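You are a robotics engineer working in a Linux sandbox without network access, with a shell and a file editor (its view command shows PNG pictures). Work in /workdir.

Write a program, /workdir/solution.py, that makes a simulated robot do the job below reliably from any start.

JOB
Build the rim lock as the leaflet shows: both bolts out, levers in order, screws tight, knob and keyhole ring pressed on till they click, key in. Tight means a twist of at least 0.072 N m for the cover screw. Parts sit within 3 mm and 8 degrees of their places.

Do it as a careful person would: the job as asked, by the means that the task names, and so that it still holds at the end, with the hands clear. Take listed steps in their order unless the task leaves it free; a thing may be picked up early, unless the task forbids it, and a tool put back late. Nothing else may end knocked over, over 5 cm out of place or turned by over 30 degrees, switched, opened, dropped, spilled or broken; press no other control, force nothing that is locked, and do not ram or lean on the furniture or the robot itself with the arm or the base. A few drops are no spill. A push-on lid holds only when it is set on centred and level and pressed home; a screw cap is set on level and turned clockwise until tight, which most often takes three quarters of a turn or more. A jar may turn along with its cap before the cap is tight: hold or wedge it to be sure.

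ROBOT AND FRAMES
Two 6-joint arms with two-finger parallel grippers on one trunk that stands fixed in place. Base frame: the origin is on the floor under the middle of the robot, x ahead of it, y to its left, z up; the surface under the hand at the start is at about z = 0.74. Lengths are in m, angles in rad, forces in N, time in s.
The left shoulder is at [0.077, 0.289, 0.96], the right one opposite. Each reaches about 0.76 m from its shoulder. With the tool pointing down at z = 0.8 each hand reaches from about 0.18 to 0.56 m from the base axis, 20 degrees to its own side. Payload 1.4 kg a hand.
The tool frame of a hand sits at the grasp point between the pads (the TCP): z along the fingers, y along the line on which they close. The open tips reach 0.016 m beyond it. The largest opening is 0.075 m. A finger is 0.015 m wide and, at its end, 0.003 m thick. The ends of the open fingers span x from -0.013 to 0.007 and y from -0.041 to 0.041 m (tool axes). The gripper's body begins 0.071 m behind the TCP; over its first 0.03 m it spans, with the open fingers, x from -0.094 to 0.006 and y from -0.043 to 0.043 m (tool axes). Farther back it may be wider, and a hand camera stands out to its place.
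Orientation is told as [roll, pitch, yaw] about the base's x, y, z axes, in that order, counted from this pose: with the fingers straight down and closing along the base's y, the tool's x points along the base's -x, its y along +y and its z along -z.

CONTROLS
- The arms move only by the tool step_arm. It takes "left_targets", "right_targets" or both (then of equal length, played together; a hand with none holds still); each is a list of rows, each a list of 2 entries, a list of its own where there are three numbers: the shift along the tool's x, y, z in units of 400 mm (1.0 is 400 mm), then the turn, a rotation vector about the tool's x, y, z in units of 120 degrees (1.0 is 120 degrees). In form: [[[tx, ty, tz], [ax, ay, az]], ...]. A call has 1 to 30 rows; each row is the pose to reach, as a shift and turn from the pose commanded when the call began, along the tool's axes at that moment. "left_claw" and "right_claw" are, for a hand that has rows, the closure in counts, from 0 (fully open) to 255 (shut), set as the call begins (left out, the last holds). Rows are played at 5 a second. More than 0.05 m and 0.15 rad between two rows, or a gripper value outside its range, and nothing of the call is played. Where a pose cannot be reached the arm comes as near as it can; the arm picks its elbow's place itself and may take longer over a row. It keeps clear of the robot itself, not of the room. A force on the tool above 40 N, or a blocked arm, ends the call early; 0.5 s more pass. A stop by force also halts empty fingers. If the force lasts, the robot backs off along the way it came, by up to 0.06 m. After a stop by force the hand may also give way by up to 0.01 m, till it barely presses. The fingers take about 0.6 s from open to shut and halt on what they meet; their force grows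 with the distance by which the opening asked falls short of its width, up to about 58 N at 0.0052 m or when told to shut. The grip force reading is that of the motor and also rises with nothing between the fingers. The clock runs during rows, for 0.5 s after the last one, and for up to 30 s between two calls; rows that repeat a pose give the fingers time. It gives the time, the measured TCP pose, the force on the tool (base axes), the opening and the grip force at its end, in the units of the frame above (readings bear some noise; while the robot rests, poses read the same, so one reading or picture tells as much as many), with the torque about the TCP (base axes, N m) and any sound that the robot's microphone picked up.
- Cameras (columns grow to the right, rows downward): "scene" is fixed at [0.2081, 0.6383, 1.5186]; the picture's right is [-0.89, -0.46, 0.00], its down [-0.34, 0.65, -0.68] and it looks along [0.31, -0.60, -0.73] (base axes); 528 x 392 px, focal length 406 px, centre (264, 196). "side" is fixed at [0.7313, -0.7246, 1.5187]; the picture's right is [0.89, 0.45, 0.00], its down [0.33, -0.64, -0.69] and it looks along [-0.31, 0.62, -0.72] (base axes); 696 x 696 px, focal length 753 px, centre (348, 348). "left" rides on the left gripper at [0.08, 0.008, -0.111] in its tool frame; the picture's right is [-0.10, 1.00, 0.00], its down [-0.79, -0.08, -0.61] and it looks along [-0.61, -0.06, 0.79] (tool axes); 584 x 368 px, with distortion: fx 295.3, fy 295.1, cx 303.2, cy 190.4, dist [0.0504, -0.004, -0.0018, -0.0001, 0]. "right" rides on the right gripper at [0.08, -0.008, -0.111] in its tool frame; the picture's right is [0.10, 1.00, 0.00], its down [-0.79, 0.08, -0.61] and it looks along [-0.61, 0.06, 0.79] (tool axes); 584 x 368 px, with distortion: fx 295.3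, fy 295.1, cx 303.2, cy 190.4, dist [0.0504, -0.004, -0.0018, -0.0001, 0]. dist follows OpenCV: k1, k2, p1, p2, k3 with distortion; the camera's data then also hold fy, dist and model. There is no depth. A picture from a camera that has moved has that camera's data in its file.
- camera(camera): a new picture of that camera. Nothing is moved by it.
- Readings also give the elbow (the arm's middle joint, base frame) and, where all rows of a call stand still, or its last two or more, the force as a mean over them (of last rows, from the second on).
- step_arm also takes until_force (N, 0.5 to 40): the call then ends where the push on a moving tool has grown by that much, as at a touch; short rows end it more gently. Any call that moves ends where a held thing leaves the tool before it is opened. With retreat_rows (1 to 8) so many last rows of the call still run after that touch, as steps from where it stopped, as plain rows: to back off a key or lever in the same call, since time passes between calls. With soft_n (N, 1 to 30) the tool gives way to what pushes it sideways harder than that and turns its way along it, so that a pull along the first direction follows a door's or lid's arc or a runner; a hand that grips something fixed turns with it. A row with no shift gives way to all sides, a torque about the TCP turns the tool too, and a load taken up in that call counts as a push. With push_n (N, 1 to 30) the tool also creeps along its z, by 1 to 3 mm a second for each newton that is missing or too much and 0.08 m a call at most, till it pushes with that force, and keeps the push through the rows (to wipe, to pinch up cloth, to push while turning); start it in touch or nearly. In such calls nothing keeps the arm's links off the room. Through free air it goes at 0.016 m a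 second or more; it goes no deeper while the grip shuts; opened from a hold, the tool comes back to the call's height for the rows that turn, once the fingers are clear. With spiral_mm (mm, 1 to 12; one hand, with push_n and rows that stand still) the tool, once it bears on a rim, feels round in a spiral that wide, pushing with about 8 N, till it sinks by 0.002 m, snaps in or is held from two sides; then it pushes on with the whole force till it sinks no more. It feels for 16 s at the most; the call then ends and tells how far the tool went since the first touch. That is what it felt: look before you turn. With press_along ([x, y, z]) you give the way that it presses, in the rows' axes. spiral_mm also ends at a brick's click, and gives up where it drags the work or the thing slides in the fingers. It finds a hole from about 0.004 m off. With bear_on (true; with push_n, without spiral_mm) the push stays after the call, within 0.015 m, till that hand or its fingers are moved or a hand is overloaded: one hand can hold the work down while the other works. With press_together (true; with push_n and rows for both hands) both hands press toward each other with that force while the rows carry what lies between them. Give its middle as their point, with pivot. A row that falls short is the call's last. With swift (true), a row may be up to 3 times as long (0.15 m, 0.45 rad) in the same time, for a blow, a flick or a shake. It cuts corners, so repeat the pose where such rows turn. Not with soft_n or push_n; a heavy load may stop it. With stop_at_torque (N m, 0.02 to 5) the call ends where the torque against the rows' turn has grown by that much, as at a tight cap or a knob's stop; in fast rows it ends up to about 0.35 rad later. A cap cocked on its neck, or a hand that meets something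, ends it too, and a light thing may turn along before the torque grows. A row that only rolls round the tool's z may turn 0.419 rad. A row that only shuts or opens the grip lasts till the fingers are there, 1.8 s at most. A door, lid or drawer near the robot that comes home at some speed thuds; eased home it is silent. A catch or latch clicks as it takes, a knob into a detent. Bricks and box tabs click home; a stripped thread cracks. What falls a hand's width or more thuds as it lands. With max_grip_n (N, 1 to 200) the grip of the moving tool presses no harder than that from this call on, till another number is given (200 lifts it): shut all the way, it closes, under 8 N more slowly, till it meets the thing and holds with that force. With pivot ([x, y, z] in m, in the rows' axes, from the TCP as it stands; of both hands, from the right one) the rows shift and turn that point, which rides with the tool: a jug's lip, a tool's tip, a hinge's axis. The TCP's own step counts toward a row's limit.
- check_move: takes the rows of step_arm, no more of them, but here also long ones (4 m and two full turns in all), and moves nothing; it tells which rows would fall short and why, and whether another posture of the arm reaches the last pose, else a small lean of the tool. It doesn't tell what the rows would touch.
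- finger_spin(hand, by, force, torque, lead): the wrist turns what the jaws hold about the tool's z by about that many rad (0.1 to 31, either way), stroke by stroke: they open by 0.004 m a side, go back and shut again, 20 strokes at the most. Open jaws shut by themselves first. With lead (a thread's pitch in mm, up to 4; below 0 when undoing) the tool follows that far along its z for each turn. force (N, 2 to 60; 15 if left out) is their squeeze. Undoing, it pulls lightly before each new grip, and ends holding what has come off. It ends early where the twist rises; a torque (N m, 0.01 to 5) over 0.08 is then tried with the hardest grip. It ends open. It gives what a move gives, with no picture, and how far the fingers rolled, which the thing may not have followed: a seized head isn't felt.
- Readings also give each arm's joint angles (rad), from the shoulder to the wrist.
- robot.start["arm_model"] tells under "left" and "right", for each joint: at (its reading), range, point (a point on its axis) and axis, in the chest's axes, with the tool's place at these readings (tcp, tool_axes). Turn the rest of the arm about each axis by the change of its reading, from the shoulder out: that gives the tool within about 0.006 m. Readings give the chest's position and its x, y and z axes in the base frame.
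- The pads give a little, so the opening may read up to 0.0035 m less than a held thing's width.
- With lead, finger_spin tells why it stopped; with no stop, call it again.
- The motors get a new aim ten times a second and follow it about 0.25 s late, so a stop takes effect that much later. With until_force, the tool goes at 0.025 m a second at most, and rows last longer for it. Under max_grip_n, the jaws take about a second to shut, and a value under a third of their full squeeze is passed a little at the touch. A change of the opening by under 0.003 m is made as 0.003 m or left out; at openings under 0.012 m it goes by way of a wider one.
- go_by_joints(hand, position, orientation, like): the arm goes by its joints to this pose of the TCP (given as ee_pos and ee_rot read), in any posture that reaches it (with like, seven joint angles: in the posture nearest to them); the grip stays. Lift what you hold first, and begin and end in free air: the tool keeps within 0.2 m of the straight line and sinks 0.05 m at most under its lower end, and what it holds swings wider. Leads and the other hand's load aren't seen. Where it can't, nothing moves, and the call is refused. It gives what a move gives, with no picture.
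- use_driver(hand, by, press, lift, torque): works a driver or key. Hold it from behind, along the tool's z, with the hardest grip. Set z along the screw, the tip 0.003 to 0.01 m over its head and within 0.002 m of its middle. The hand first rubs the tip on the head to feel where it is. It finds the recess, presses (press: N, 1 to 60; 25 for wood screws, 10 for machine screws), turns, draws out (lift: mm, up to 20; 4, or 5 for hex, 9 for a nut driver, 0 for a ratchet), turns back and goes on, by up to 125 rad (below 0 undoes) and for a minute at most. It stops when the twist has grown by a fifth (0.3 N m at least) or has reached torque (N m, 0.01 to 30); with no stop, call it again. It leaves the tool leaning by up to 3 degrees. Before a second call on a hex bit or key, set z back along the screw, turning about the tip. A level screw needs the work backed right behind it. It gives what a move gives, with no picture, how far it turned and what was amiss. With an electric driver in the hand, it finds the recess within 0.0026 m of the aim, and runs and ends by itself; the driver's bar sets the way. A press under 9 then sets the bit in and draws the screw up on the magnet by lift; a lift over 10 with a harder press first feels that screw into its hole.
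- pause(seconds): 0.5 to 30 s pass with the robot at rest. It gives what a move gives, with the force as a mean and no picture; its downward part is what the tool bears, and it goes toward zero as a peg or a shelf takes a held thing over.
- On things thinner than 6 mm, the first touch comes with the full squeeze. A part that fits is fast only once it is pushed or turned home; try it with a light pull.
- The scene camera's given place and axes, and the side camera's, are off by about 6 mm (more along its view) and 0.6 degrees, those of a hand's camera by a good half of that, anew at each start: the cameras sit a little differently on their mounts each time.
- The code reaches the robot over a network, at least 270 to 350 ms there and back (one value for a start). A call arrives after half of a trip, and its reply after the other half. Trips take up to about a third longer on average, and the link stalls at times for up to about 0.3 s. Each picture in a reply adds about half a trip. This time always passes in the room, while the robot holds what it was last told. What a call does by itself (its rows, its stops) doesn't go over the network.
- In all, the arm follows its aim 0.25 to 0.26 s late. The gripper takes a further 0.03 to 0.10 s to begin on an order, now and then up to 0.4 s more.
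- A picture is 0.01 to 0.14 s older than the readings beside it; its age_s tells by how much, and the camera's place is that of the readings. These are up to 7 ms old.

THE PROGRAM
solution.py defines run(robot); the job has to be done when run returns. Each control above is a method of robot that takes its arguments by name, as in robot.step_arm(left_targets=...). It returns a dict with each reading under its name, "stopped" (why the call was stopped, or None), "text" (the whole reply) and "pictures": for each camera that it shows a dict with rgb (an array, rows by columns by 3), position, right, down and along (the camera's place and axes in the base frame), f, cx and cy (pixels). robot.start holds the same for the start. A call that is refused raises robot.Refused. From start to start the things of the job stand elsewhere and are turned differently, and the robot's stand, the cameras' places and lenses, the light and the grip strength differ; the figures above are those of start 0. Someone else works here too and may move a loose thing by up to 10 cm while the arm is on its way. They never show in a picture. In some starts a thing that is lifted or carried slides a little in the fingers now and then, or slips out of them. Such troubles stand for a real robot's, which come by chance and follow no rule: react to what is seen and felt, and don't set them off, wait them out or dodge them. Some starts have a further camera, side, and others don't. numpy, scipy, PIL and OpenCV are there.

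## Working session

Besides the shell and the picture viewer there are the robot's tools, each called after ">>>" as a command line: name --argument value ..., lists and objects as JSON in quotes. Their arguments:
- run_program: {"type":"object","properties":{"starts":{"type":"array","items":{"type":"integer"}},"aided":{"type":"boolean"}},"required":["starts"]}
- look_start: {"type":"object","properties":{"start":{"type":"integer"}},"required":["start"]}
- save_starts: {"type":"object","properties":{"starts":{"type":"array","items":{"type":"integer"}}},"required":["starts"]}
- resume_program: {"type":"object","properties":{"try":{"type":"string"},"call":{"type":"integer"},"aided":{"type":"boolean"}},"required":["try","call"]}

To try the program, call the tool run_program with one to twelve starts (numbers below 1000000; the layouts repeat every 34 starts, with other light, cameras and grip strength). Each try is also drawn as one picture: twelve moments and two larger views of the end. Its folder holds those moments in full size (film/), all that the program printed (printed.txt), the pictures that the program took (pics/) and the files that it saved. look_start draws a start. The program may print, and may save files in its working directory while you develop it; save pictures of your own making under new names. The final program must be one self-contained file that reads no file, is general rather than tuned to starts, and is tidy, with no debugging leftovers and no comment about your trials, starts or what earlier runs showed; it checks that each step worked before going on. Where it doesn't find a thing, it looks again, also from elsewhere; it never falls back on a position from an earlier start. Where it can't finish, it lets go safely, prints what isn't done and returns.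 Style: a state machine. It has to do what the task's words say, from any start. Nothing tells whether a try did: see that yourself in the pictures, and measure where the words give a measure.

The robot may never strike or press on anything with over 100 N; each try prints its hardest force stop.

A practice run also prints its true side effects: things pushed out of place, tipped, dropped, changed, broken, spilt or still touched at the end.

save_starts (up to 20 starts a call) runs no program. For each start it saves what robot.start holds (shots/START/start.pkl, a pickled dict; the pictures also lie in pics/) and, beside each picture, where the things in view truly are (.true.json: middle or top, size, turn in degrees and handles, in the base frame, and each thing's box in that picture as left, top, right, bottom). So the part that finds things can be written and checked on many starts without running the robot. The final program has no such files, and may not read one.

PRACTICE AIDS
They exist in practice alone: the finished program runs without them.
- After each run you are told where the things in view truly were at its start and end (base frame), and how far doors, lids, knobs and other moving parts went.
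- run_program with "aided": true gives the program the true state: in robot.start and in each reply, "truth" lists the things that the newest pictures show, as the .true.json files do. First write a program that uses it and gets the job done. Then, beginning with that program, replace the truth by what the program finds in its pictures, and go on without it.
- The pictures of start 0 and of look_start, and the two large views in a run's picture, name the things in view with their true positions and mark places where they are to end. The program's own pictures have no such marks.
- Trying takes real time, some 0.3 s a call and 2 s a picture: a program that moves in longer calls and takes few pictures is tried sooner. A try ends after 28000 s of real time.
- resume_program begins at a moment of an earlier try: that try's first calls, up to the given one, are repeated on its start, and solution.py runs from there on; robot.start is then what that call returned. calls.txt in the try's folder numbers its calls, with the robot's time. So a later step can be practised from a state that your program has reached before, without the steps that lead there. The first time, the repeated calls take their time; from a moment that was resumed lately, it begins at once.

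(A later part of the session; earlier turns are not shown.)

View /tmp/a.png

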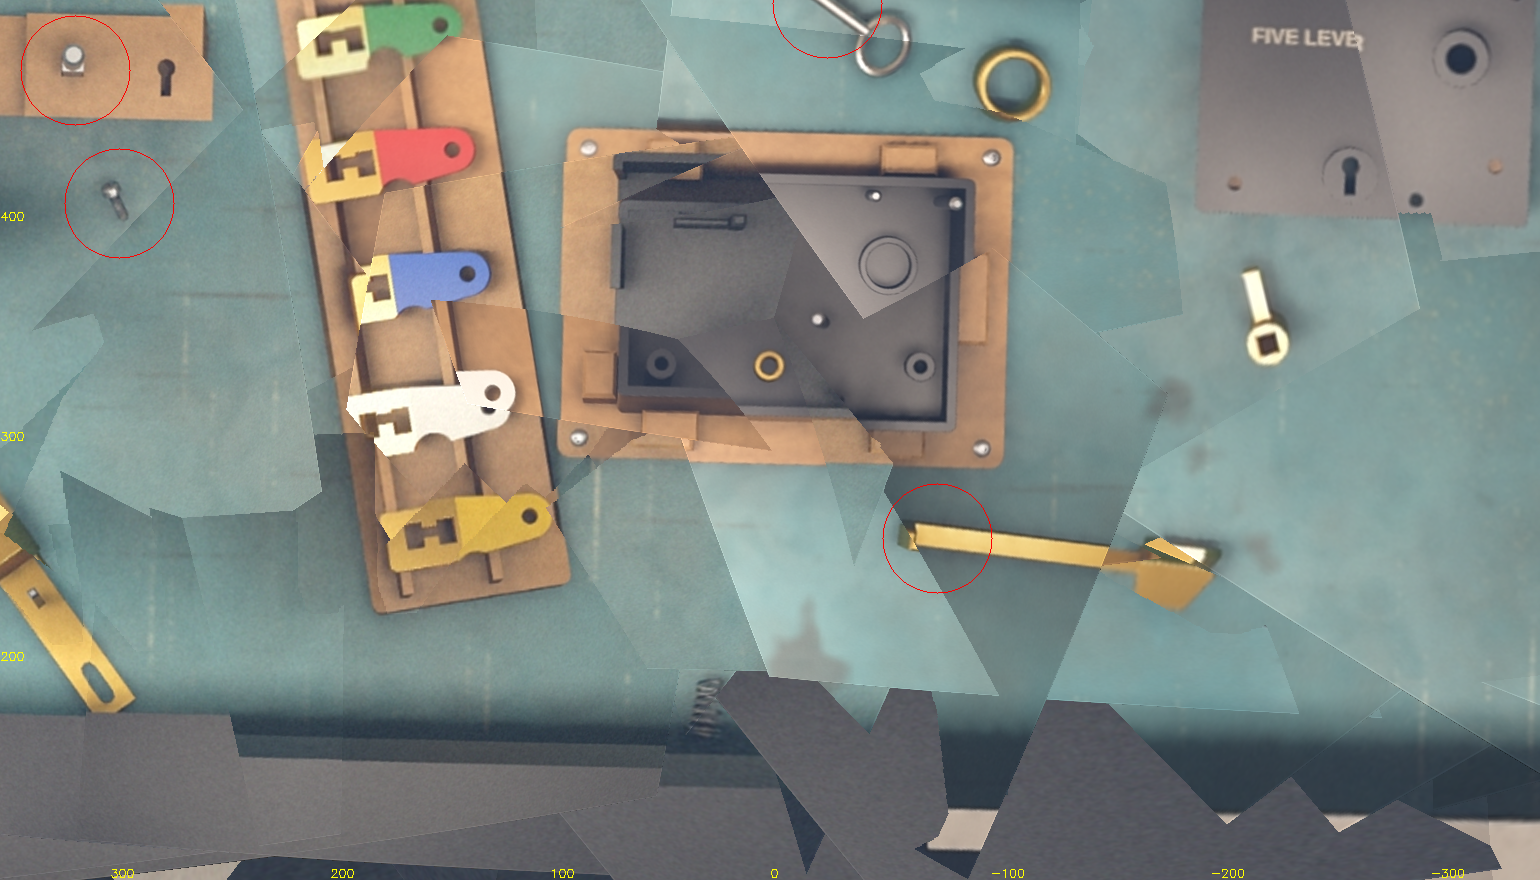

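```bash
cd /workdir && wc -l src/*.py && cat src/a_head.py src/b_shape.py
```

```text
    98 src/a_head.py
   288 src/b_shape.py
    87 src/c_shapes.py
   134 src/d_view.py
    80 src/d_wfit.py
   187 src/e_find.py
    65 src/e_kin.py
   360 src/f_arm.py
   223 src/g_parts.py
    84 src/h_calib.py
   215 src/i_bench.py
   261 src/j_plan.py
   148 src/k_hold.py
   201 src/k_hunt.py
    70 src/k_screw.py
   263 src/l_job.py
  2764 total
"""Builds the rim lock with two arms, guided by the hand cameras.

Lengths are in millimetres and poses are 4x4 matrices in the robot's base frame.
"""
import functools
import itertools
import re
import zlib
from dataclasses import dataclass, field

import cv2
import numpy as np
from scipy import ndimage
from scipy.spatial import ConvexHull
from scipy.spatial.transform import Rotation

TABLE, TABLE_COLOUR = 740.0, np.array([0.775, 1.0, 1.015])
X, Y, Z = np.eye(3)
HAND_DOWN = np.diag([-1.0, 1.0, -1.0])


class Setback(Exception):
    """A step did not work out; the state machine may try it again."""


# ---------------------------------------------------------------- poses

def unit(v):
    return v / (np.linalg.norm(v, axis=-1, keepdims=True) + 1e-12)


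def rot(vector):
    return Rotation.from_rotvec(vector).as_matrix()


def turn(axis, degrees):
    return rot(np.asarray(axis) * np.radians(degrees))


def rotvec(matrix):
    return Rotation.from_matrix(matrix).as_rotvec()


def pose(p=(0, 0, 0), r=None):
    t = np.eye(4)
    t[:3, 3] = p
    if r is not None:
        t[:3, :3] = r
    return t


def flat(x, y, z, yaw=0.0):
    return pose((x, y, z), turn(Z, yaw))


def inv(t):
    return pose(-t[:3, :3].T @ t[:3, 3], t[:3, :3].T)


def apply(t, points):
    return np.asarray(points) @ t[:3, :3].T + t[:3, 3]


def apply_each(poses, points):
    return points @ np.swapaxes(poses[..., :3, :3], -1, -2) + poses[..., None, :3, 3]


def shifted(t, by):
    return pose(t[:3, 3] + by, t[:3, :3])


def nudged(t, twist, about):
    """Shifts t by twist[:3] and turns it by twist[3:] round the point `about`."""
    r = rot(twist[3:])
    return pose(about + twist[:3] + r @ (t[:3, 3] - about), r @ t[:3, :3])


def twist_between(a, b, point):
    """The shift of a point of a thing, and its turn, as it goes from pose a to pose b."""
    return np.r_[apply(b, point) - apply(a, point), rotvec(b[:3, :3] @ a[:3, :3].T)]


def angle_between(a, b):
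    return np.degrees(np.linalg.norm(rotvec(a[:3, :3] @ b[:3, :3].T)))


def heading(v):
    return np.degrees(np.arctan2(v[1], v[0]))


def steps(limit, step):
    return np.arange(-int(limit / step), int(limit / step) + 1) * step


def sigmas(shift, degrees):
    return np.r_[np.ones(3) * shift, np.radians(np.ones(3) * degrees)]


# ---------------------------------------------------------------- solid shapes

def arc(x, y, radius, start=0, end=360):
    count = max(3, int(abs(end - start) / 15) + 1)
    angles = np.radians(np.linspace(start, end, count))
    points = np.c_[x + radius * np.cos(angles), y + radius * np.sin(angles)]
    return [tuple(p) for p in (points[:-1] if abs(end - start) == 360 else points)]


def rect(x0, x1, y0, y1, radius=0.0):
    if not radius:
        return [(x0, y0), (x1, y0), (x1, y1), (x0, y1)]
    r = radius
    return (arc(x0 + r, y0 + r, r, 180, 270) + arc(x1 - r, y0 + r, r, 270, 360)
            + arc(x1 - r, y1 - r, r, 0, 90) + arc(x0 + r, y1 - r, r, 90, 180))


def encloses(loop, u, v):
    inside = np.zeros(np.broadcast(u, v).shape, bool)
    for (u0, v0), (u1, v1) in zip(loop, np.roll(loop, -1, 0)):
        if v0 != v1:
            inside ^= ((v0 > v) != (v1 > v)) & (u < u0 + (v - v0) * (u1 - u0) / (v1 - v0))
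    return inside


def sides(loop):
    """Yields each side of a loop with its outward normal and that of the side before."""
    ends = np.roll(loop, -1, 0)
    normals = unit((ends - loop)[:, ::-1] * (1, -1))
    return zip(loop, ends, normals, np.roll(normals, 1, 0))


def between(a, b, spacing=1.0):
    count = max(1, round(np.linalg.norm(b - a) / spacing))
    return a + (b - a) * ((np.arange(count) + 0.5) / count)[:, None]


def crease(a, b, normal, other):
    """Rows of point, tangent and the normals of the two faces that meet there."""
    a, b = np.asarray(a, float), np.asarray(b, float)
    return [np.r_[p, unit(b - a), normal, other] for p in between(a, b)]


class Prism:
    """An outline (anticlockwise) with holes, drawn out along z."""

    def __init__(self, outline, z0, z1, holes=()):
        self.loops = [np.array(outline, float)] + [np.array(h, float)[::-1] for h in holes]
        self.low = np.r_[self.loops[0].min(0), z0]
        self.high = np.r_[self.loops[0].max(0), z1]

    def contains(self, x, y, z):
        inside = np.logical_xor.reduce([encloses(loop, x, y) for loop in self.loops])
        return inside & (z > self.low[2]) & (z < self.high[2])

    def corners(self):
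        return np.array([(*p, z) for p in self.loops[0] for z in (self.low[2], self.high[2])])

    def creases(self):
        z0, z1 = self.low[2], self.high[2]
        rows = []
        for a, b, normal, before in itertools.chain(*map(sides, self.loops)):
            rows += crease([*a, z1], [*b, z1], [*normal, 0], Z)
            rows += crease([*a, z0], [*b, z0], [*normal, 0], -Z)
            if normal @ before < 0.8:
                rows += crease([*a, z0], [*a, z1], [*normal, 0], [*before, 0])
        return rows

    def horizon(self, eye):
        return np.zeros((0, 9))


class Lathe:
    """A profile of (radius, z), anticlockwise, swept round an upright axis."""

    def __init__(self, profile, x=0.0, y=0.0):
        self.profile = np.array(profile, float)
        self.centre = np.array([x, y, 0.0])
        radius = self.profile[:, 0].max()
        self.low = self.centre + (-radius, -radius, self.profile[:, 1].min())
        self.high = self.centre + (radius, radius, self.profile[:, 1].max())
        self.skin = np.array([[*p, *normal] for a, b, normal, _ in sides(self.profile)
                              for p in between(a, b) if abs(normal[0]) > 0.05 and p[0] > 0])
        self.bends = np.reshape(self.creases(sharp=False), (-1, 12))

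    def contains(self, x, y, z):
        return encloses(self.profile, np.hypot(x - self.centre[0], y - self.centre[1]) + 1e-6, z)

    def corners(self):
        return np.array([(*p, z) for radius, z in self.profile for p in arc(*self.centre[:2], radius)])

    def creases(self, sharp=True):
        rows = []
        for (radius, z), _, normal, before in sides(self.profile):
            if radius > 0 and (normal @ before < 0.85) == sharp:
                for a in np.linspace(0, 2 * np.pi, int(6.3 * radius) + 1, endpoint=False):
                    out = np.array([np.cos(a), np.sin(a), 0])
                    rows.append(np.r_[self.centre + out * radius + Z * z, -out[1], out[0], 0,
                                      out * normal[0] + Z * normal[1], out * before[0] + Z * before[1]])
        return rows

    def horizon(self, eye):
        """Rows of point, tangent and normal where the surface turns away from the eye."""
        sight = eye - self.bends[:, :3]
        bends = self.bends[(self.bends[:, 6:9] * sight).sum(1) * (self.bends[:, 9:] * sight).sum(1) < 0]
        eye = eye - self.centre
        radius, z, n_out, n_up = self.skin.T
        cosine = (radius * n_out + (z - eye[2]) * n_up) / (n_out * (np.hypot(*eye[:2]) + 1e-6))
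        keep = np.tile(np.abs(cosine) < 1, 2)
        swing = np.arccos(np.clip(cosine, -1, 1))
        a = (np.arctan2(eye[1], eye[0]) + np.r_[swing, -swing])[keep]
        radius, z, n_out, n_up = np.tile(self.skin, (2, 1))[keep].T[..., None]
        out = np.c_[np.cos(a), np.sin(a), 0 * a]
        points, normals = out * radius + Z * z, out * n_out + Z * n_up
        return np.vstack([np.c_[points + self.centre, unit(np.cross(normals, points - eye)), normals], bends[:, :9]])


class Wire:
    """A round wire along a line of closely spaced points."""

    def __init__(self, points, radius):
        self.points, self.radius = np.array(points), radius
        self.low, self.high = self.points.min(0) - radius, self.points.max(0) + radius

    def contains(self, x, y, z):
        return np.any([(x - a) ** 2 + (y - b) ** 2 + (z - c) ** 2 < self.radius ** 2
                       for a, b, c in self.points], axis=0)

    def corners(self):
        return self.points

    def creases(self):
        return []

    def horizon(self, eye):
        along = unit(np.gradient(self.points, axis=0))
        normals = unit(np.cross(along, eye - self.points))
        return np.vstack([np.c_[self.points + s * self.radius * normals, along, s * normals] for s in (1, -1)])


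class Hull:
    """The convex hull of some points."""

    def __init__(self, points):
        self.hull = ConvexHull(points)
        self.low, self.high = self.hull.min_bound, self.hull.max_bound

    def contains(self, x, y, z):
        return np.all([a * x + b * y + c * z + d < 0 for a, b, c, d in self.hull.equations], axis=0)

    def corners(self):
        return self.hull.points

    def creases(self):
        rows, hull = [], self.hull
        for i, neighbours in enumerate(hull.neighbors):
            for k, j in enumerate(neighbours):
                if i < j and hull.equations[i, :3] @ hull.equations[j, :3] < 0.85:
                    a, b = hull.points[np.delete(hull.simplices[i], k)]
                    rows += crease(a, b, hull.equations[i, :3], hull.equations[j, :3])
        return rows

    def horizon(self, eye):
        return np.zeros((0, 9))


def box(x0, x1, y0, y1, z0, z1):
    return Prism(rect(x0, x1, y0, y1), z0, z1)


def post(x, y, radius, z0, z1, bore=0.0, chamfer=0.0):
    top = [(radius, z1 - chamfer), (radius - chamfer, z1)] if chamfer else [(radius, z1)]
    return Lathe([(bore, z0), (radius, z0), *top, (bore, z1)], x, y)


class Shape:
    """A union of solids: its edges for the cameras, its voxels for hiding and clearance."""
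    VOXEL = 0.5
    REACH = 12

    def __init__(self, *solids):
        self.solids = solids
        self.low = np.min([s.low for s in solids], axis=0)
        self.high = np.max([s.high for s in solids], axis=0)
        self.centre = (self.low + self.high) / 2
        self.radius = np.linalg.norm(self.high - self.centre)
        self.origin = np.floor(self.low) - 1
        self.voxels = np.zeros((np.ceil(self.high + 1 - self.origin) / self.VOXEL).astype(int), bool)
        for solid in solids:
            first, last = (((v - self.origin) / self.VOXEL).astype(int) for v in (solid.low, solid.high))
            block = tuple(slice(a, b + 1) for a, b in zip(first, last))
            self.voxels[block] |= solid.contains(*[o + (i + 0.5) * self.VOXEL
                                                   for o, i in zip(self.origin, np.ogrid[block])])
        self.creases = self._outer_creases()
        self.corners = [solid.corners() for solid in solids]
        coarse = np.pad(self.voxels[::2, ::2, ::2], self.REACH)
        self.gaps = (ndimage.distance_transform_edt(~coarse) - 0.5).astype(np.float16)
        self.skin = np.argwhere(coarse & ~ndimage.binary_erosion(coarse)) - self.REACH + 0.25 + self.origin
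        self.area = len(self.skin)
        self.skin = self.skin[np.random.default_rng(0).permutation(self.area)[:600]]

    def some(self, count):
        """Points spread over the surface."""
        return self.skin[:count]

    def _outer_creases(self):
        """Keeps the ridges and furrows of the union and drops the seams between solids."""
        rows = np.array([row for solid in self.solids for row in solid.creases()]).reshape(-1, 12)
        points, a, b = rows[:, :3], rows[:, 6:9], rows[:, 9:]
        across, out = unit(a - b), unit(a + b)
        filled = [np.any([s.contains(*(points + 0.2 * d).T) for s in self.solids], axis=0)
                  for d in (out, across, -across)]
        ridge = ~filled[0] & ~filled[1] & ~filled[2]
        furrow_a, furrow_b = filled[0] & ~filled[1] & filled[2], filled[0] & filled[1] & ~filled[2]
        rows[furrow_a, 9:] *= -1
        rows[furrow_b, 6:9] *= -1
        return rows[ridge | furrow_a | furrow_b]

    def edges(self, eye):
        """Rows of point, tangent and outward direction of the edges that face the eye."""
        c = self.creases
        sight = unit(eye - c[:, :3])
        facing = np.maximum((c[:, 6:9] * sight).sum(1), (c[:, 9:] * sight).sum(1)) > 0.03
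        c = c[facing]
        return np.vstack([np.c_[c[:, :6], unit(c[:, 6:9] + c[:, 9:])]] + [s.horizon(eye) for s in self.solids])

    def hides(self, points, eye):
        """Tells which of the points the shape hides from the eye."""
        sight = unit(eye - points) + 1e-9
        spans = (np.array([self.low, self.high])[:, None] - points) / sight
        enter, leave = np.maximum(spans.min(0).max(1), 0.5), spans.max(0).min(1)
        hidden = enter < leave
        if hidden.any():
            steps = np.arange(0, (leave - enter)[hidden].max(), 0.8)
            depth = np.minimum(enter[hidden, None] + steps, leave[hidden, None])
            cells = (points[hidden, None] - self.origin + sight[hidden, None] * depth[..., None]) / self.VOXEL
            hidden[hidden] = self.voxels[tuple(cells.astype(np.int32).T)].any(0)
        return hidden

    def gap(self, points):
        """Distance of each point from the shape, cut off at REACH."""
        cells = np.rint(points - self.origin + self.REACH - 0.25).astype(int)
        near = ((cells >= 0) & (cells < self.gaps.shape)).all(-1)
        gaps = np.full(near.shape, float(self.REACH))
        gaps[near] = np.minimum(self.gaps[tuple(cells[near].T)], self.REACH)
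        return gaps


class Sketch:
    """Lines that are always in plain sight."""

    def __init__(self, *lines):
        self.rows = np.array([np.r_[p, unit(b - a), 0, 0, 0] for line in map(np.array, lines)
                              for a, b in zip(line, line[1:]) for p in between(a, b, 0.7)])

    def edges(self, eye):
        return self.rows

    def hides(self, points, eye):
        return np.zeros(len(points), bool)


class Group:
    """Some shapes, each at its pose, that move as one."""

    def __init__(self, *members):
        self.members = members

    def edges(self, eye):
        rows = [(shape.edges(apply(inv(where), eye)).reshape(-1, 3, 3), where) for shape, where in self.members]
        return np.vstack([r @ where[:3, :3].T + np.outer(X, where[:3, 3]) for r, where in rows]).reshape(-1, 9)

    def hides(self, points, eye):
        return np.any([shape.hides(apply(inv(where), points), apply(inv(where), eye)) for shape, where in self.members], axis=0)


def gaps(points, things):
    """The least distance of each point from some things, each given as a shape and its pose."""
    least = np.full(points.shape[:-1], float(Shape.REACH))
    low, high = (extreme(points.reshape(-1, 3), axis=0, initial=start) for extreme, start in ((np.min, 1e4), (np.max, -1e4)))
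    for shape, where in things:
        middle, radius = apply(where, shape.centre), shape.radius + Shape.REACH
        if np.linalg.norm(middle - np.clip(middle, low, high)) < radius:
            near = ((points - middle) ** 2).sum(-1) < radius ** 2
            least[near] = np.minimum(least[near], shape.gap(apply(inv(where), points[near])))
    return least
```

```bash
cd /workdir && cat src/c_shapes.py src/d_view.py src/e_find.py
```

```text
# ---------------------------------------------------------------- the things on the bench
# The case's frame has its origin on the table, x toward the bolts and y toward the keyhole.

PIVOT, HUB, KEYHOLE, RING_SEAT = (-18, 12), (-44, -18), (8, 33), (8, 37)
SCREW_HOLES, DOWELS = ((-60, 30), (58, 43)), ((-26, 46), (-66, -46))
LATCH_LINE, FLOOR, RIM, LID = -38, 12, 31, 34
WIDEST = 75.0
LEAFLET_FOOT, LEAFLET_SLOPE, LEAFLET_TOP = 560, 0.55, 270    # it leans back, and stands no nearer than that
# Sections through a finger, in the tool's frame: z, x from, x to, y from, y to.
FINGER = np.array([(16, -5.2, 5.7, 0, 2.7), (-11.4, -29.6, 6.1, 0, 7.3), (-50, -63.5, 6.8, 3, 22.8),
                   (-65, -63.5, 8, 3, 24)])


def case_shape():
    wall = (arc(73, 54, 2, 0, 90) + arc(-73, 54, 2, 90, 180) + arc(-73, -54, 2, 180, 270) + arc(73, -54, 2, 270, 360)
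            + [(75, -48.9), (71, -48.9), (71, -52), (-71, -52), (-71, 52), (71, 52), (71, 24.9), (75, 24.9)])
    solids = [Prism(rect(-100, 100, -75, 75, 5), 0, 8), box(-89, -77, -20, 20, 8, 16),
              Prism(rect(-75, 75, -56, 56, 2), 8, FLOOR), Prism(wall, FLOOR, RIM), box(71, 75, -27.1, -0.9, FLOOR, RIM),
              post(*PIVOT, 2.7, FLOOR, 30.5, chamfer=0.6), post(-35.6, -48, 2, FLOOR, 26),
              post(*KEYHOLE, 6, FLOOR, 17, bore=3.9), post(*HUB, 12, FLOOR, 16, bore=10)]
    solids += [post(*xy, 5.9, FLOOR, RIM, bore=2.7) for xy in SCREW_HOLES]
    solids += [post(*xy, 2.4, FLOOR, 35.2, chamfer=0.6) for xy in DOWELS]
    for s in (1, -1):
        solids += [box(x, x + 24, *sorted((s * 57.4, s * 70.2)), 8, 16) for x in (-64, 40)]
        solids += [box(26, 50, *sorted((LATCH_LINE + s * 6.8, LATCH_LINE + s * 10)), FLOOR, 19.5),
                   box(20, 26, *sorted((LATCH_LINE + s * 5.4, LATCH_LINE + s * 10)), FLOOR, 27)]
    return Shape(*solids)


def cover_shape():
    keyhole = arc(*KEYHOLE, 3.95, 127, 413) + [(10.4, 45.6), (5.6, 45.6)]
    holes = [arc(*xy, 3.1) for xy in SCREW_HOLES + DOWELS] + [keyhole, arc(*HUB, 6.25)]
    return Shape(Prism(rect(-75, 75, -56, 56, 2), 0, 3, holes), post(*HUB, 11.9, 3, 14.5, bore=6.25),
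                 Prism(arc(*RING_SEAT, 11.9), 3, 7.2, [keyhole]))


def lever_shape():
    outline = (arc(0, 0, 9.5, 98, 262) + [(32.5, -14)] + arc(61, -11, 3, 270, 360) + arc(61, 11, 3, 0, 90)
               + [(33.5, 14), (30, 10.2), (26.5, 9.2), (23, 10.2), (20.3, 12.3)])
    return Shape(Prism(outline, 0, 3, [arc(0, 0, 3.35), rect(34.3, 41.8, -5.6, 5.6), rect(48.3, 56, -5.6, 5.6)]))


def key_shape():
    a = np.linspace(0, 2 * np.pi, 76)
    return Shape(post(0, 0, 2.8, 0, 62.5), box(-1.5, 1.5, 0, 11, 5.7, 17.7),
                 Wire(np.c_[12.35 * np.sin(a), 0 * a, 73.5 - 10.2 * np.cos(a)], 1.95))


def knob_shape():
    a = np.radians(np.linspace(-90, 90, 25))
    return Shape(post(0, 0, 11.2, 0, 30), Lathe(np.c_[24.6 * np.cos(a), 32.2 + 16.3 * np.sin(a)]))


def finger_shape(side):
    """One finger with its pad at y = 0."""
    corners = [[(x, side * y, z) for x in (x0, x1) for y in (y0, y1)] for z, x0, x1, y0, y1 in FINGER]
    return Shape(*[Hull(a + b) for a, b in zip(corners, corners[1:])])


def open_jaws(sign):
    """The outline of the open fingers and of the rails behind them, as the hand's own camera sees it."""
    finger = np.array([(-52.82, 39.7, -38), (-17.71, 37.5, 2.04), (-5.02, 37.5, 16.05), (5.71, 37.5, 16.05),
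                       (5.71, 40.17, 16.05), (6.08, 44.77, -11.34), (6.56, 55.82, -39)])
    return Sketch(finger, finger * (1, -1, 1), [(8.21, sign * y, -64.24) for y in (4, 28)],
                  [(0.86, sign * y, -70.49) for y in (-6, -20)])


CASE, COVER, LEVER, KEY, KNOB = case_shape(), cover_shape(), lever_shape(), key_shape(), knob_shape()
RACK = Shape(box(-18, 72, -145, 145, 0, 6), box(14.8, 19.2, -140, 140, 6, 14), box(55, 59.5, -140, 140, 6, 14))
STAND = Shape(box(-60, 20, -22, 22, 0, 18), box(20, 100.5, -22, 22, 0, 11))
DEADBOLT = Shape(Prism(rect(-9.5, 70.5, -10, 10), 0, 3, [arc(0, 0, 3.6, 90, 270) + arc(13.5, 0, 3.6, -90, 90)]),
                 box(70.5, 106.6, -12, 12, 0, 16), box(49.8, 53.8, -2, 2, 3, 19))
LATCH = Shape(box(0, 5.2, -5, 5, 0, 15.5), box(5.2, 110.5, -5, 5, 0, 3.5),
              Prism([(110.5, -10), (132.4, -10), (144.5, 6), (144.5, 10), (110.5, 10)], 0, 16))
FOLLOWER = Shape(post(0, 0, 8.9, 0, 18, bore=7), Prism(arc(0, 0, 8), 0, 18, [rect(-4.5, 4.5, -4.5, 4.5)]),
                 box(8, 31, -3.5, 3.5, 7, 12))
SPRING = Shape(post(0, 0, 5.6, -13.5, 13.5, bore=3.9))
SCREW = Shape(post(0, 0, 2.45, 0, 14), post(0, 0, 4.4, 14, 17.8, chamfer=0.6))
SPINDLE = Shape(box(-4, 4, -4, 4, 0, 34), post(0, 0, 3.85, 34, 54, chamfer=1))
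ROSE = Shape(Lathe([(12.45, 0), (23, 0), (23, 2.2), (20.9, 4.9), (17, 7.2), (12.45, 7.6)]))
RING = Shape(post(0, 0, 16, 0, 9, bore=12.7))
RING.creases[:, 6:] = np.tile(np.sign(RING.creases[:, 2:3] - 4.5) * Z, 2)    # its walls mirror the dark cover
DRIVER = Shape(Lathe([(0, 3), (9, 4), (14.5, 8), (16.5, 16), (16.3, 50), (13, 78), (12.7, 86), (13.5, 100), (11, 106),
                      (2.5, 107), (2.5, 203), (0, 207)]))
FINGERS = {side: finger_shape(side) for side in (1, -1)}
PALM = Shape(box(-94, 9, -46, 46, -100, -50))
# ---------------------------------------------------------------- pictures and edge fitting

def sample(image, uv):
    """Bilinear samples of an image at an array of pixel positions."""
    count = uv[..., 0].size
    grid = np.zeros((count // 1024 + 1, 1024, 2), np.float32)
    grid.reshape(-1, 2)[:count] = uv.reshape(-1, 2)
    values = cv2.remap(image, grid, None, cv2.INTER_LINEAR, borderMode=cv2.BORDER_REPLICATE)
    return values.reshape(-1, *image.shape[2:])[:count].reshape(uv.shape[:-1] + image.shape[2:])


def colour_balance(rgb):
    """Gains that undo a camera's colour cast, judged by the greenest part of a picture, which is the table."""
    pixels = cv2.blur(rgb, (5, 5)).reshape(-1, 3) + 8.0
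    green = pixels[:, 1] / pixels[:, 0]
    table = np.median(pixels[green > np.percentile(green, 75)], axis=0)
    return np.float32(TABLE_COLOUR * table[1] / table)


class View:
    """One picture of a hand camera, with the camera's pose and the hand's own shapes in its frame."""
    COLOURS = np.array([[0.3, 0.55, 0.15], [0.6, -0.6, 0.0], [0.4, 0.4, -0.8]], np.float32)

    def __init__(self, picture, camera=None):
        self.picture, self.rgb = picture, picture["rgb"]
        self.focal = np.array([picture["f"], picture["fy"]])
        self.middle = np.array([picture["cx"], picture["cy"]]) - 0.5
        self.distortion = np.array(picture["dist"])
        self.camera, self.balance = camera, 1.0
        self.hand = []
        self.materials = None
        self.scene = {}

    @property
    def eye(self):
        return self.camera[:3, 3]

    def project(self, points):
        """Pixel positions; points out of sight land far outside the picture."""
        local = (points - self.eye) @ self.camera[:3, :3]
        xy = local[..., :2] / np.maximum(local[..., 2:], 1e-3)
        xy = np.clip(xy, -2, 2)
        x, y = xy[..., 0], xy[..., 1]
        k1, k2, p1, p2 = self.distortion[:4]
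        r = x * x + y * y
        skew = np.stack([2 * p1 * x * y + p2 * (r + 2 * x * x), p1 * (r + 2 * y * y) + 2 * p2 * x * y], -1)
        return (xy * (1 + k1 * r + k2 * r * r)[..., None] + skew) * self.focal + self.middle

    def ground(self, height):
        """The point of a level plane that each pixel shows."""
        uv = np.dstack(np.meshgrid(*map(np.arange, self.rgb.shape[1::-1])))
        xy = cv2.undistortPoints(((uv - self.middle) / self.focal).reshape(-1, 1, 2), np.eye(3), self.distortion)
        rays = np.dstack([xy.reshape(uv.shape), np.ones(uv.shape[:2])]) @ self.camera[:3, :3].T
        return self.eye + rays * (height - self.eye[2]) / np.minimum(rays[..., 2:], -0.05)

    def keep(self, things):
        """Makes it a picture to compare later ones with, by noting where the things now are."""
        self.scene = {thing: thing.where for thing in things}
        return self

    def shows(self, uv, margin=3):
        return ((uv > margin) & (uv < np.array(self.rgb.shape[1::-1]) - 1 - margin)).all(-1)

    def tints(self, blur):
        """Log of brightness, of green over red and of blue over green at each pixel."""
        rgb = (cv2.GaussianBlur(np.float32(self.rgb), (0, 0), blur) + 8) * self.balance
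        r, g, b = np.moveaxis(np.log(np.minimum(rgb, 255 * np.min(self.balance))), -1, 0)
        return np.dstack([(r + g + b) / 3, g - r, b - g])

    def slopes(self, cue, coarse):
        """Gradients as a tensor per pixel, scaled so that the picture's grain is about 1.

        The cue "shade" takes brightness and colour, "tint" only the table's green, which
        passes over the highlights on steel.
        """
        if coarse:
            tensor = self.slopes(cue, False)
            return cv2.GaussianBlur(tensor / (1 + (tensor[..., :1] + tensor[..., 2:]) / 30), (0, 0), 1.0)
        if cue == "shade":
            image = cv2.GaussianBlur(self.rgb.astype(np.float32), (0, 0), 0.7) @ self.COLOURS.T
            least = 0.004 * cv2.GaussianBlur(image[..., 0], (0, 0), 4)[..., None] + 0.1
        else:
            image, least = self.tints(0.9)[..., 1:] * np.float32([1, 0]), 0.002
        gx, gy = (cv2.Scharr(image, cv2.CV_32F, *d) / 32 for d in ((1, 0), (0, 1)))
        scale = np.hypot(1.5 * np.median(np.abs(gx[:150:2, ::2]), axis=(0, 1)), least).astype(np.float32) * 1.7
        gx, gy = gx / scale, gy / scale
        return np.dstack([np.einsum("ijk,ijk->ij", a, b) for a, b in ((gx, gx), (gx, gy), (gy, gy))])

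    def contrast(self, uv, normals, cue, coarse=False):
        """Strength of the edge that runs across each normal, less that of one along it."""
        xx, xy, yy = np.moveaxis(sample(self.slopes(cue, coarse), uv), -1, 0)
        u, v = np.moveaxis(normals.astype(np.float32), -1, 0)
        across = np.maximum(xx * (u * u) + xy * (2 * u * v) + yy * (v * v), 0)
        return np.maximum(np.sqrt(across) - np.sqrt(np.maximum(xx + yy - across, 0)), 0)

    def hand_shapes(self):
        return [(shape, self.camera @ where) for shape, where in self.hand]

    def sees(self, points, things=()):
        """Tells which points lie in the picture, hidden neither by the hand nor by the things."""
        seen = self.shows(self.project(points))
        for shape, where in [*self.hand_shapes(), *things]:
            back = inv(where)
            seen[seen] = ~shape.hides(apply(back, points[seen]), apply(back, self.eye))
        return seen

    def visible_edges(self, shape, where, others=(), most=10000):
        """Points and tangents, in the shape's frame, of its edges that this picture shows."""
        rows = shape.edges(apply(inv(where), self.eye))
        rows = rows[::len(rows) // most + 1]
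        probes = apply(where, rows[:, :3] + 0.5 * rows[:, 6:])
        rows = rows[self.sees(probes, [(shape, where), *others]) & (probes[:, 2] > TABLE - 3)]
        return rows[:, :3], rows[:, 3:6]

    def outline(self, points, tangents):
        """Pixel positions, unit normals and lengths in pixels of edge pieces."""
        uv = self.project(points)
        along = self.project(points + tangents) - uv
        return uv, unit(along[..., ::-1] * (1, -1)), np.linalg.norm(along, axis=-1)

    def edge_offsets(self, uv, normals, spread, cue):
        """How far along each normal the picture's nearest edge lies, and how far to trust it."""
        steps = np.arange(-np.ceil(2.5 * spread + 1), np.ceil(2.5 * spread + 1) + 0.1, 0.5)
        across = normals[:, None]
        line, along = uv[:, None] + across * steps[:, None], across[..., ::-1] * (1, -1)
        profile = sum(self.contrast(line + s * along, across, cue) for s in (-1, 0, 1)) / 3
        before, here, after = profile[:, :-4], profile[:, 2:-2], profile[:, 4:]
        peak = (here >= profile[:, 1:-3]) & (here > profile[:, 3:-1]) & (here > np.maximum(before, after))
        offsets = steps[2:-2] + 0.5 * (after - before) / np.maximum(2 * here - before - after, 1e-6)
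        votes = peak * np.sqrt(here) * here ** 2 / (here ** 2 + 6) * np.exp(-0.5 * (offsets / spread) ** 2)
        return (votes * np.where(peak, offsets, 0)).sum(1) / (votes.sum(1) + 1e-9), votes.sum(1) / (votes.sum(1) + 0.7)




# ---------------------------------------------------------------- finding things by their colours

def ramp(values, low, high):
    return np.clip((values - low) / (high - low), 0, 1)


def sharpness(sights):
    """How large the table looks along some lines of sight; 1 from 250 mm straight above."""
    return np.abs(sights[..., 2]) * 250 / (sights ** 2).sum(-1)


def silhouette(view, things, grow):
    """Marks the pixels that some things may cover."""
    mask = np.zeros(view.rgb.shape[:2], np.uint8)
    for shape, where in things:
        for corners in shape.corners:
            points = apply(where, corners)
            points = points[(points - view.eye) @ view.camera[:3, 2] > 10]
            if len(points) > 2:
                cv2.fillConvexPoly(mask, cv2.convexHull(np.rint(view.project(points)).astype(np.int32)), 1)
    return cv2.dilate(mask, np.ones((2 * grow + 1,) * 2, np.uint8)) > 0


def clarity(view, cameras, spots):
    """From 0 to 1, how well each spot on the table would show if a picture were taken from each of some poses."""
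    free = np.pad(~silhouette(view, view.hand_shapes(), 14)[14:-14, 14:-14], 14).astype(np.float32)
    return np.array([sample(free, view.project(apply(view.camera @ inv(camera), spots)))
                     * ramp(sharpness(spots - camera[:3, 3]), 0.28, 0.55).astype(np.float32) for camera in cameras])


class Masks:
    """Pictures with values from 0 to 1, by name. They are kept packed, since there are many."""

    def __init__(self, **masks):
        self.packed = {}
        for name, mask in masks.items():
            self[name] = mask

    def __setitem__(self, name, mask):
        self.packed[name] = zlib.compress((mask * 255).astype(np.uint8).tobytes(), 1), mask.shape

    def __getitem__(self, name):
        data, shape = self.packed[name]
        return np.frombuffer(zlib.decompress(data), np.uint8).reshape(shape) / np.float32(255)


def materials(view):
    """How much each pixel looks like each material, judged against the table near it."""
    tints = view.tints(0.8)
    light, green, blue = np.moveaxis(tints, -1, 0)
    free = ~silhouette(view, view.hand_shapes(), 4)
    teal = free & (green > 0.1) & (green < 0.45) & (blue < 0.7 * green + 0.02) & (blue > -0.15)
    usual = np.median(tints[teal], axis=0) if teal.sum() > 500 else np.array([4.9, 0.2, 0.0])
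    plain = free & (np.abs(green - usual[1]) < 0.09) & (np.abs(blue - usual[2]) < 0.06)
    bright = (light > usual[0] + 0.3) & (green > -0.03) & (blue > -0.15)
    broad = cv2.morphologyEx((bright | ~free).astype(np.uint8), cv2.MORPH_OPEN, np.ones((61, 61), np.uint8)) > 0
    sunlit = free & bright & (broad | (green > 0.06))
    weights = ((plain & (light > usual[0] - 0.25)) | sunlit).astype(np.float32)[..., None]
    sums = cv2.GaussianBlur(np.dstack([tints * weights, weights]), (0, 0), 14)
    light, green, blue = np.moveaxis(tints - (sums[..., :3] + 0.01 * usual) / (sums[..., 3:] + 0.01), -1, 0)
    warm = ramp(-green - blue, 0.22, 0.42) * ramp(-blue, 0.02, 0.1)
    dark = ramp(-light, -0.3, -0.1) * ramp(blue - green, 0.1, 0.2) * (1 - warm)
    foreign = np.maximum(ramp(-green, 0.04, 0.11), ramp(np.abs(blue), 0.1, 0.2))
    glaring = ramp(light, 0.05, 0.25) * foreign
    return Masks(free=free, table=1 - foreign, any=foreign, warm=warm, dark=dark, steel=foreign * (1 - warm),
                 brass=np.maximum(warm, glaring), white=glaring * ramp(blue, -0.22, -0.12),
                 yellow=ramp(-blue, 0.3, 0.5) * ramp(-green, 0.1, 0.2), red=ramp(blue - green, 0.5, 0.8),
                 green=ramp(green - blue, 0.25, 0.5), blue=ramp(blue, 0.2, 0.35))


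class Chart:
    """What some pictures show of a level plane, seen from above.

    For each material named, `looks` tells from -1 to 1 how much each cell looks like it; slightly below 0 where it was not seen.
    """
    CELL = 2.0
    LOW, HIGH = np.array([150.0, -660.0]), np.array([830.0, 600.0])

    def __init__(self, views, height, known, *names):
        eyes = np.array([view.eye[:2] for view in views])
        self.low = np.maximum(self.LOW, eyes.min(0) - 420)
        axes = [np.arange(a, b, self.CELL) for a, b in zip(self.low, np.minimum(self.HIGH, eyes.max(0) + 420))]
        self.cells = np.dstack([*np.meshgrid(*axes, indexing="ij"), np.full([len(a) for a in axes], height)])
        votes, weights = -0.0002, 0.001
        for view in views:
            view.materials = view.materials or materials(view)
            uv = view.project(self.cells).astype(np.float32)
            clear = view.materials["free"] * ~silhouette(view, known, 2)
            weight = cv2.remap(clear, uv, None, cv2.INTER_LINEAR) * sharpness(self.cells - view.eye).astype(np.float32) ** 4
            shares = np.array([cv2.remap(view.materials[name], uv, None, cv2.INTER_LINEAR) for name in names])
            votes, weights = votes + weight * (2 * shares - 1), weights + weight
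        self.looks = votes / weights


def table_top(looks):
    """Marks the cells of a chart that lie within the table's edges, given how much each looks like the table."""
    plain, patch = (looks > 0.3).astype(np.uint8), np.ones((11, 11), np.uint8)
    plain = cv2.morphologyEx(plain, cv2.MORPH_OPEN, patch, borderValue=0)
    return plain.any() and cv2.fillConvexPoly(plain, cv2.convexHull(cv2.findNonZero(plain)), 1) > 0


def stencils(shape, rest, yaws):
    """For each yaw, weights over the shape's footprint and over a band round it."""
    stride = 2 if shape.radius > 50 else 1
    voxels = stride * np.argwhere(shape.voxels[::stride, ::stride, ::stride])
    points = apply(rest, shape.origin + (voxels + 0.5) * shape.VOXEL)[:, :2]
    half = int(np.linalg.norm(points, axis=1).max() / Chart.CELL) + 10
    fine = np.zeros((4 * (2 * half + 1),) * 2, np.uint8)
    fine[tuple((4 * (points / Chart.CELL + half + 0.5)).astype(int).T)] = 1
    fine = cv2.morphologyEx(fine, cv2.MORPH_CLOSE, np.ones((3, 3), np.uint8))
    away = ndimage.distance_transform_edt(1 - fine) * Chart.CELL / 4
    masks = np.dstack([fine, (away > 2 + shape.radius / 60) & (away < 7 + shape.radius / 20)]).astype(np.float32)
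    masks = cv2.resize(masks, None, fx=0.25, fy=0.25, interpolation=cv2.INTER_AREA)
    for yaw in yaws:
        turned = cv2.warpAffine(masks, cv2.getRotationMatrix2D((half, half), yaw, 1), masks.shape[:2])
        yield np.moveaxis(turned / turned.sum((0, 1)), -1, 0)


def likely_places(part, rest, views, known, count):
    """The places at which the colours best suit the part, as (suitability, frame on the table)."""
    mark = part.mark or part.shape
    chart = Chart(views, TABLE + apply(rest, mark.centre)[2], known, part.colour, part.ground or part.colour)
    inside, around = chart.looks[0], chart.looks[1] * (1 if part.ground else -1)
    top = table_top(around) if part.ground == "table" else True
    if part.cue == "tint":    # it might be the end of something larger
        around = around - 4 * np.maximum(-around - 0.25, 0)
    yaws = [0.0] if part.is_round(rest) else np.arange(0, 360, np.clip(600 / mark.radius, 4, 20))
    best, headings = np.full_like(inside, -1), np.zeros_like(inside)
    for yaw, (inner, outer) in zip(yaws, stencils(mark, rest, yaws)):
        fit = (cv2.filter2D(inside, -1, inner, borderType=cv2.BORDER_CONSTANT)
               + cv2.filter2D(around, -1, outer, borderType=cv2.BORDER_CONSTANT)) / 2
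        headings[fit > best], best = yaw, np.maximum(best, fit)
    best *= top
    peaks = np.argwhere((best == ndimage.maximum_filter(best, int(mark.radius / 5) + 5)) & (best > 0.22))
    peaks = sorted(map(tuple, peaks), key=lambda cell: -best[cell])[:count]
    return [(best[i, j], flat(*chart.cells[i, j, :2], TABLE, float(headings[i, j]))) for i, j in peaks]


def best_views(views, shape, where, known, count):
    """The pictures that show most of a shape, and show it largest."""
    points = apply(where, shape.some(40))
    worth = [view.sees(points, known).mean() ** 2 * view.eye[2] / np.linalg.norm(view.eye - points.mean(0)) ** 2
             for view in views]
    return [views[k] for k in np.argsort(worth)[::-1][:count] if worth[k] > 0.3 * max(worth)]


def fit_lying(part, guess, views, known):
    """Score and pose of a part that lies about where its colours were seen."""
    shift, yaw = 4 + part.shape.radius / 30, 6 + 400 / part.shape.radius
    match = Match(views, part.shape, known, part.cue)
    frame = pose(apply(guess, part.shape.centre))
    stride = max(1.0, shift / 6)
    yaws = [0] if part.is_round(guess) else steps(yaw, min(5.0, 150 * stride / part.shape.radius))
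    guess = match.search(guess, frame, steps(shift, stride), steps(shift, stride), [0], [0], [0], yaws)
    if part.rock:
        for scale in (1, 0.5):
            rock = steps(part.rock * scale, 4 * scale)
            guess = match.search(guess, frame, *[steps(6 * scale, 3 * scale)] * 2, rock, rock, rock, steps(2, 2) * scale)
    found = match.refine(guess, frame, part.looseness + sigmas((0, 0, 0.8), 0))
    return match.score(found), found


def score_singly(part, where, views, known):
    """A part's mean score by both cues in each picture by itself, since each camera may be a little off."""
    matches = [Match([view], part.shape, known, cue) for view in views for cue in ("shade", "tint")]
    frame, doubt = pose(apply(where, part.shape.centre)), sigmas((1.5, 1.5, 0.5), (0.3, 0.3, 3))
    return np.mean([match.score(match.refine(where, frame, doubt)) for match in matches])


def sunk_share(shape, where, things):
    """The share of a shape that would lie within some other things."""
    return (gaps(apply(where, shape.some(100)), things) < 0.5).mean()


def search(part, rest, views, known):
    """Sightings of a part as (likelihood, pose), the best first."""
    sightings, middle = [], pose(apply(rest, (part.mark or part.shape).centre) * (1, 1, 0))
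    for suitability, place in likely_places(part, rest, views, known, 6 if part.cue == "tint" else 3):
        chosen = best_views(views, part.shape, place @ rest, known, 3)
        score, found = max((fit_lying(part, place @ middle @ flat(0, 0, 0, flip) @ inv(middle) @ rest, chosen, known)
                            for flip in ((0,) if part.is_round(rest) else (0, 180))), key=lambda fit: fit[0])
        if sunk_share(part.shape, found, known) < (0.4 if part.cue == "tint" else 0.15):
            score = score_singly(part, found, chosen, known) if part.cue == "tint" and chosen else score
            sightings.append((score * suitability, found))
    return sorted(sightings, key=lambda s: -s[0])
```

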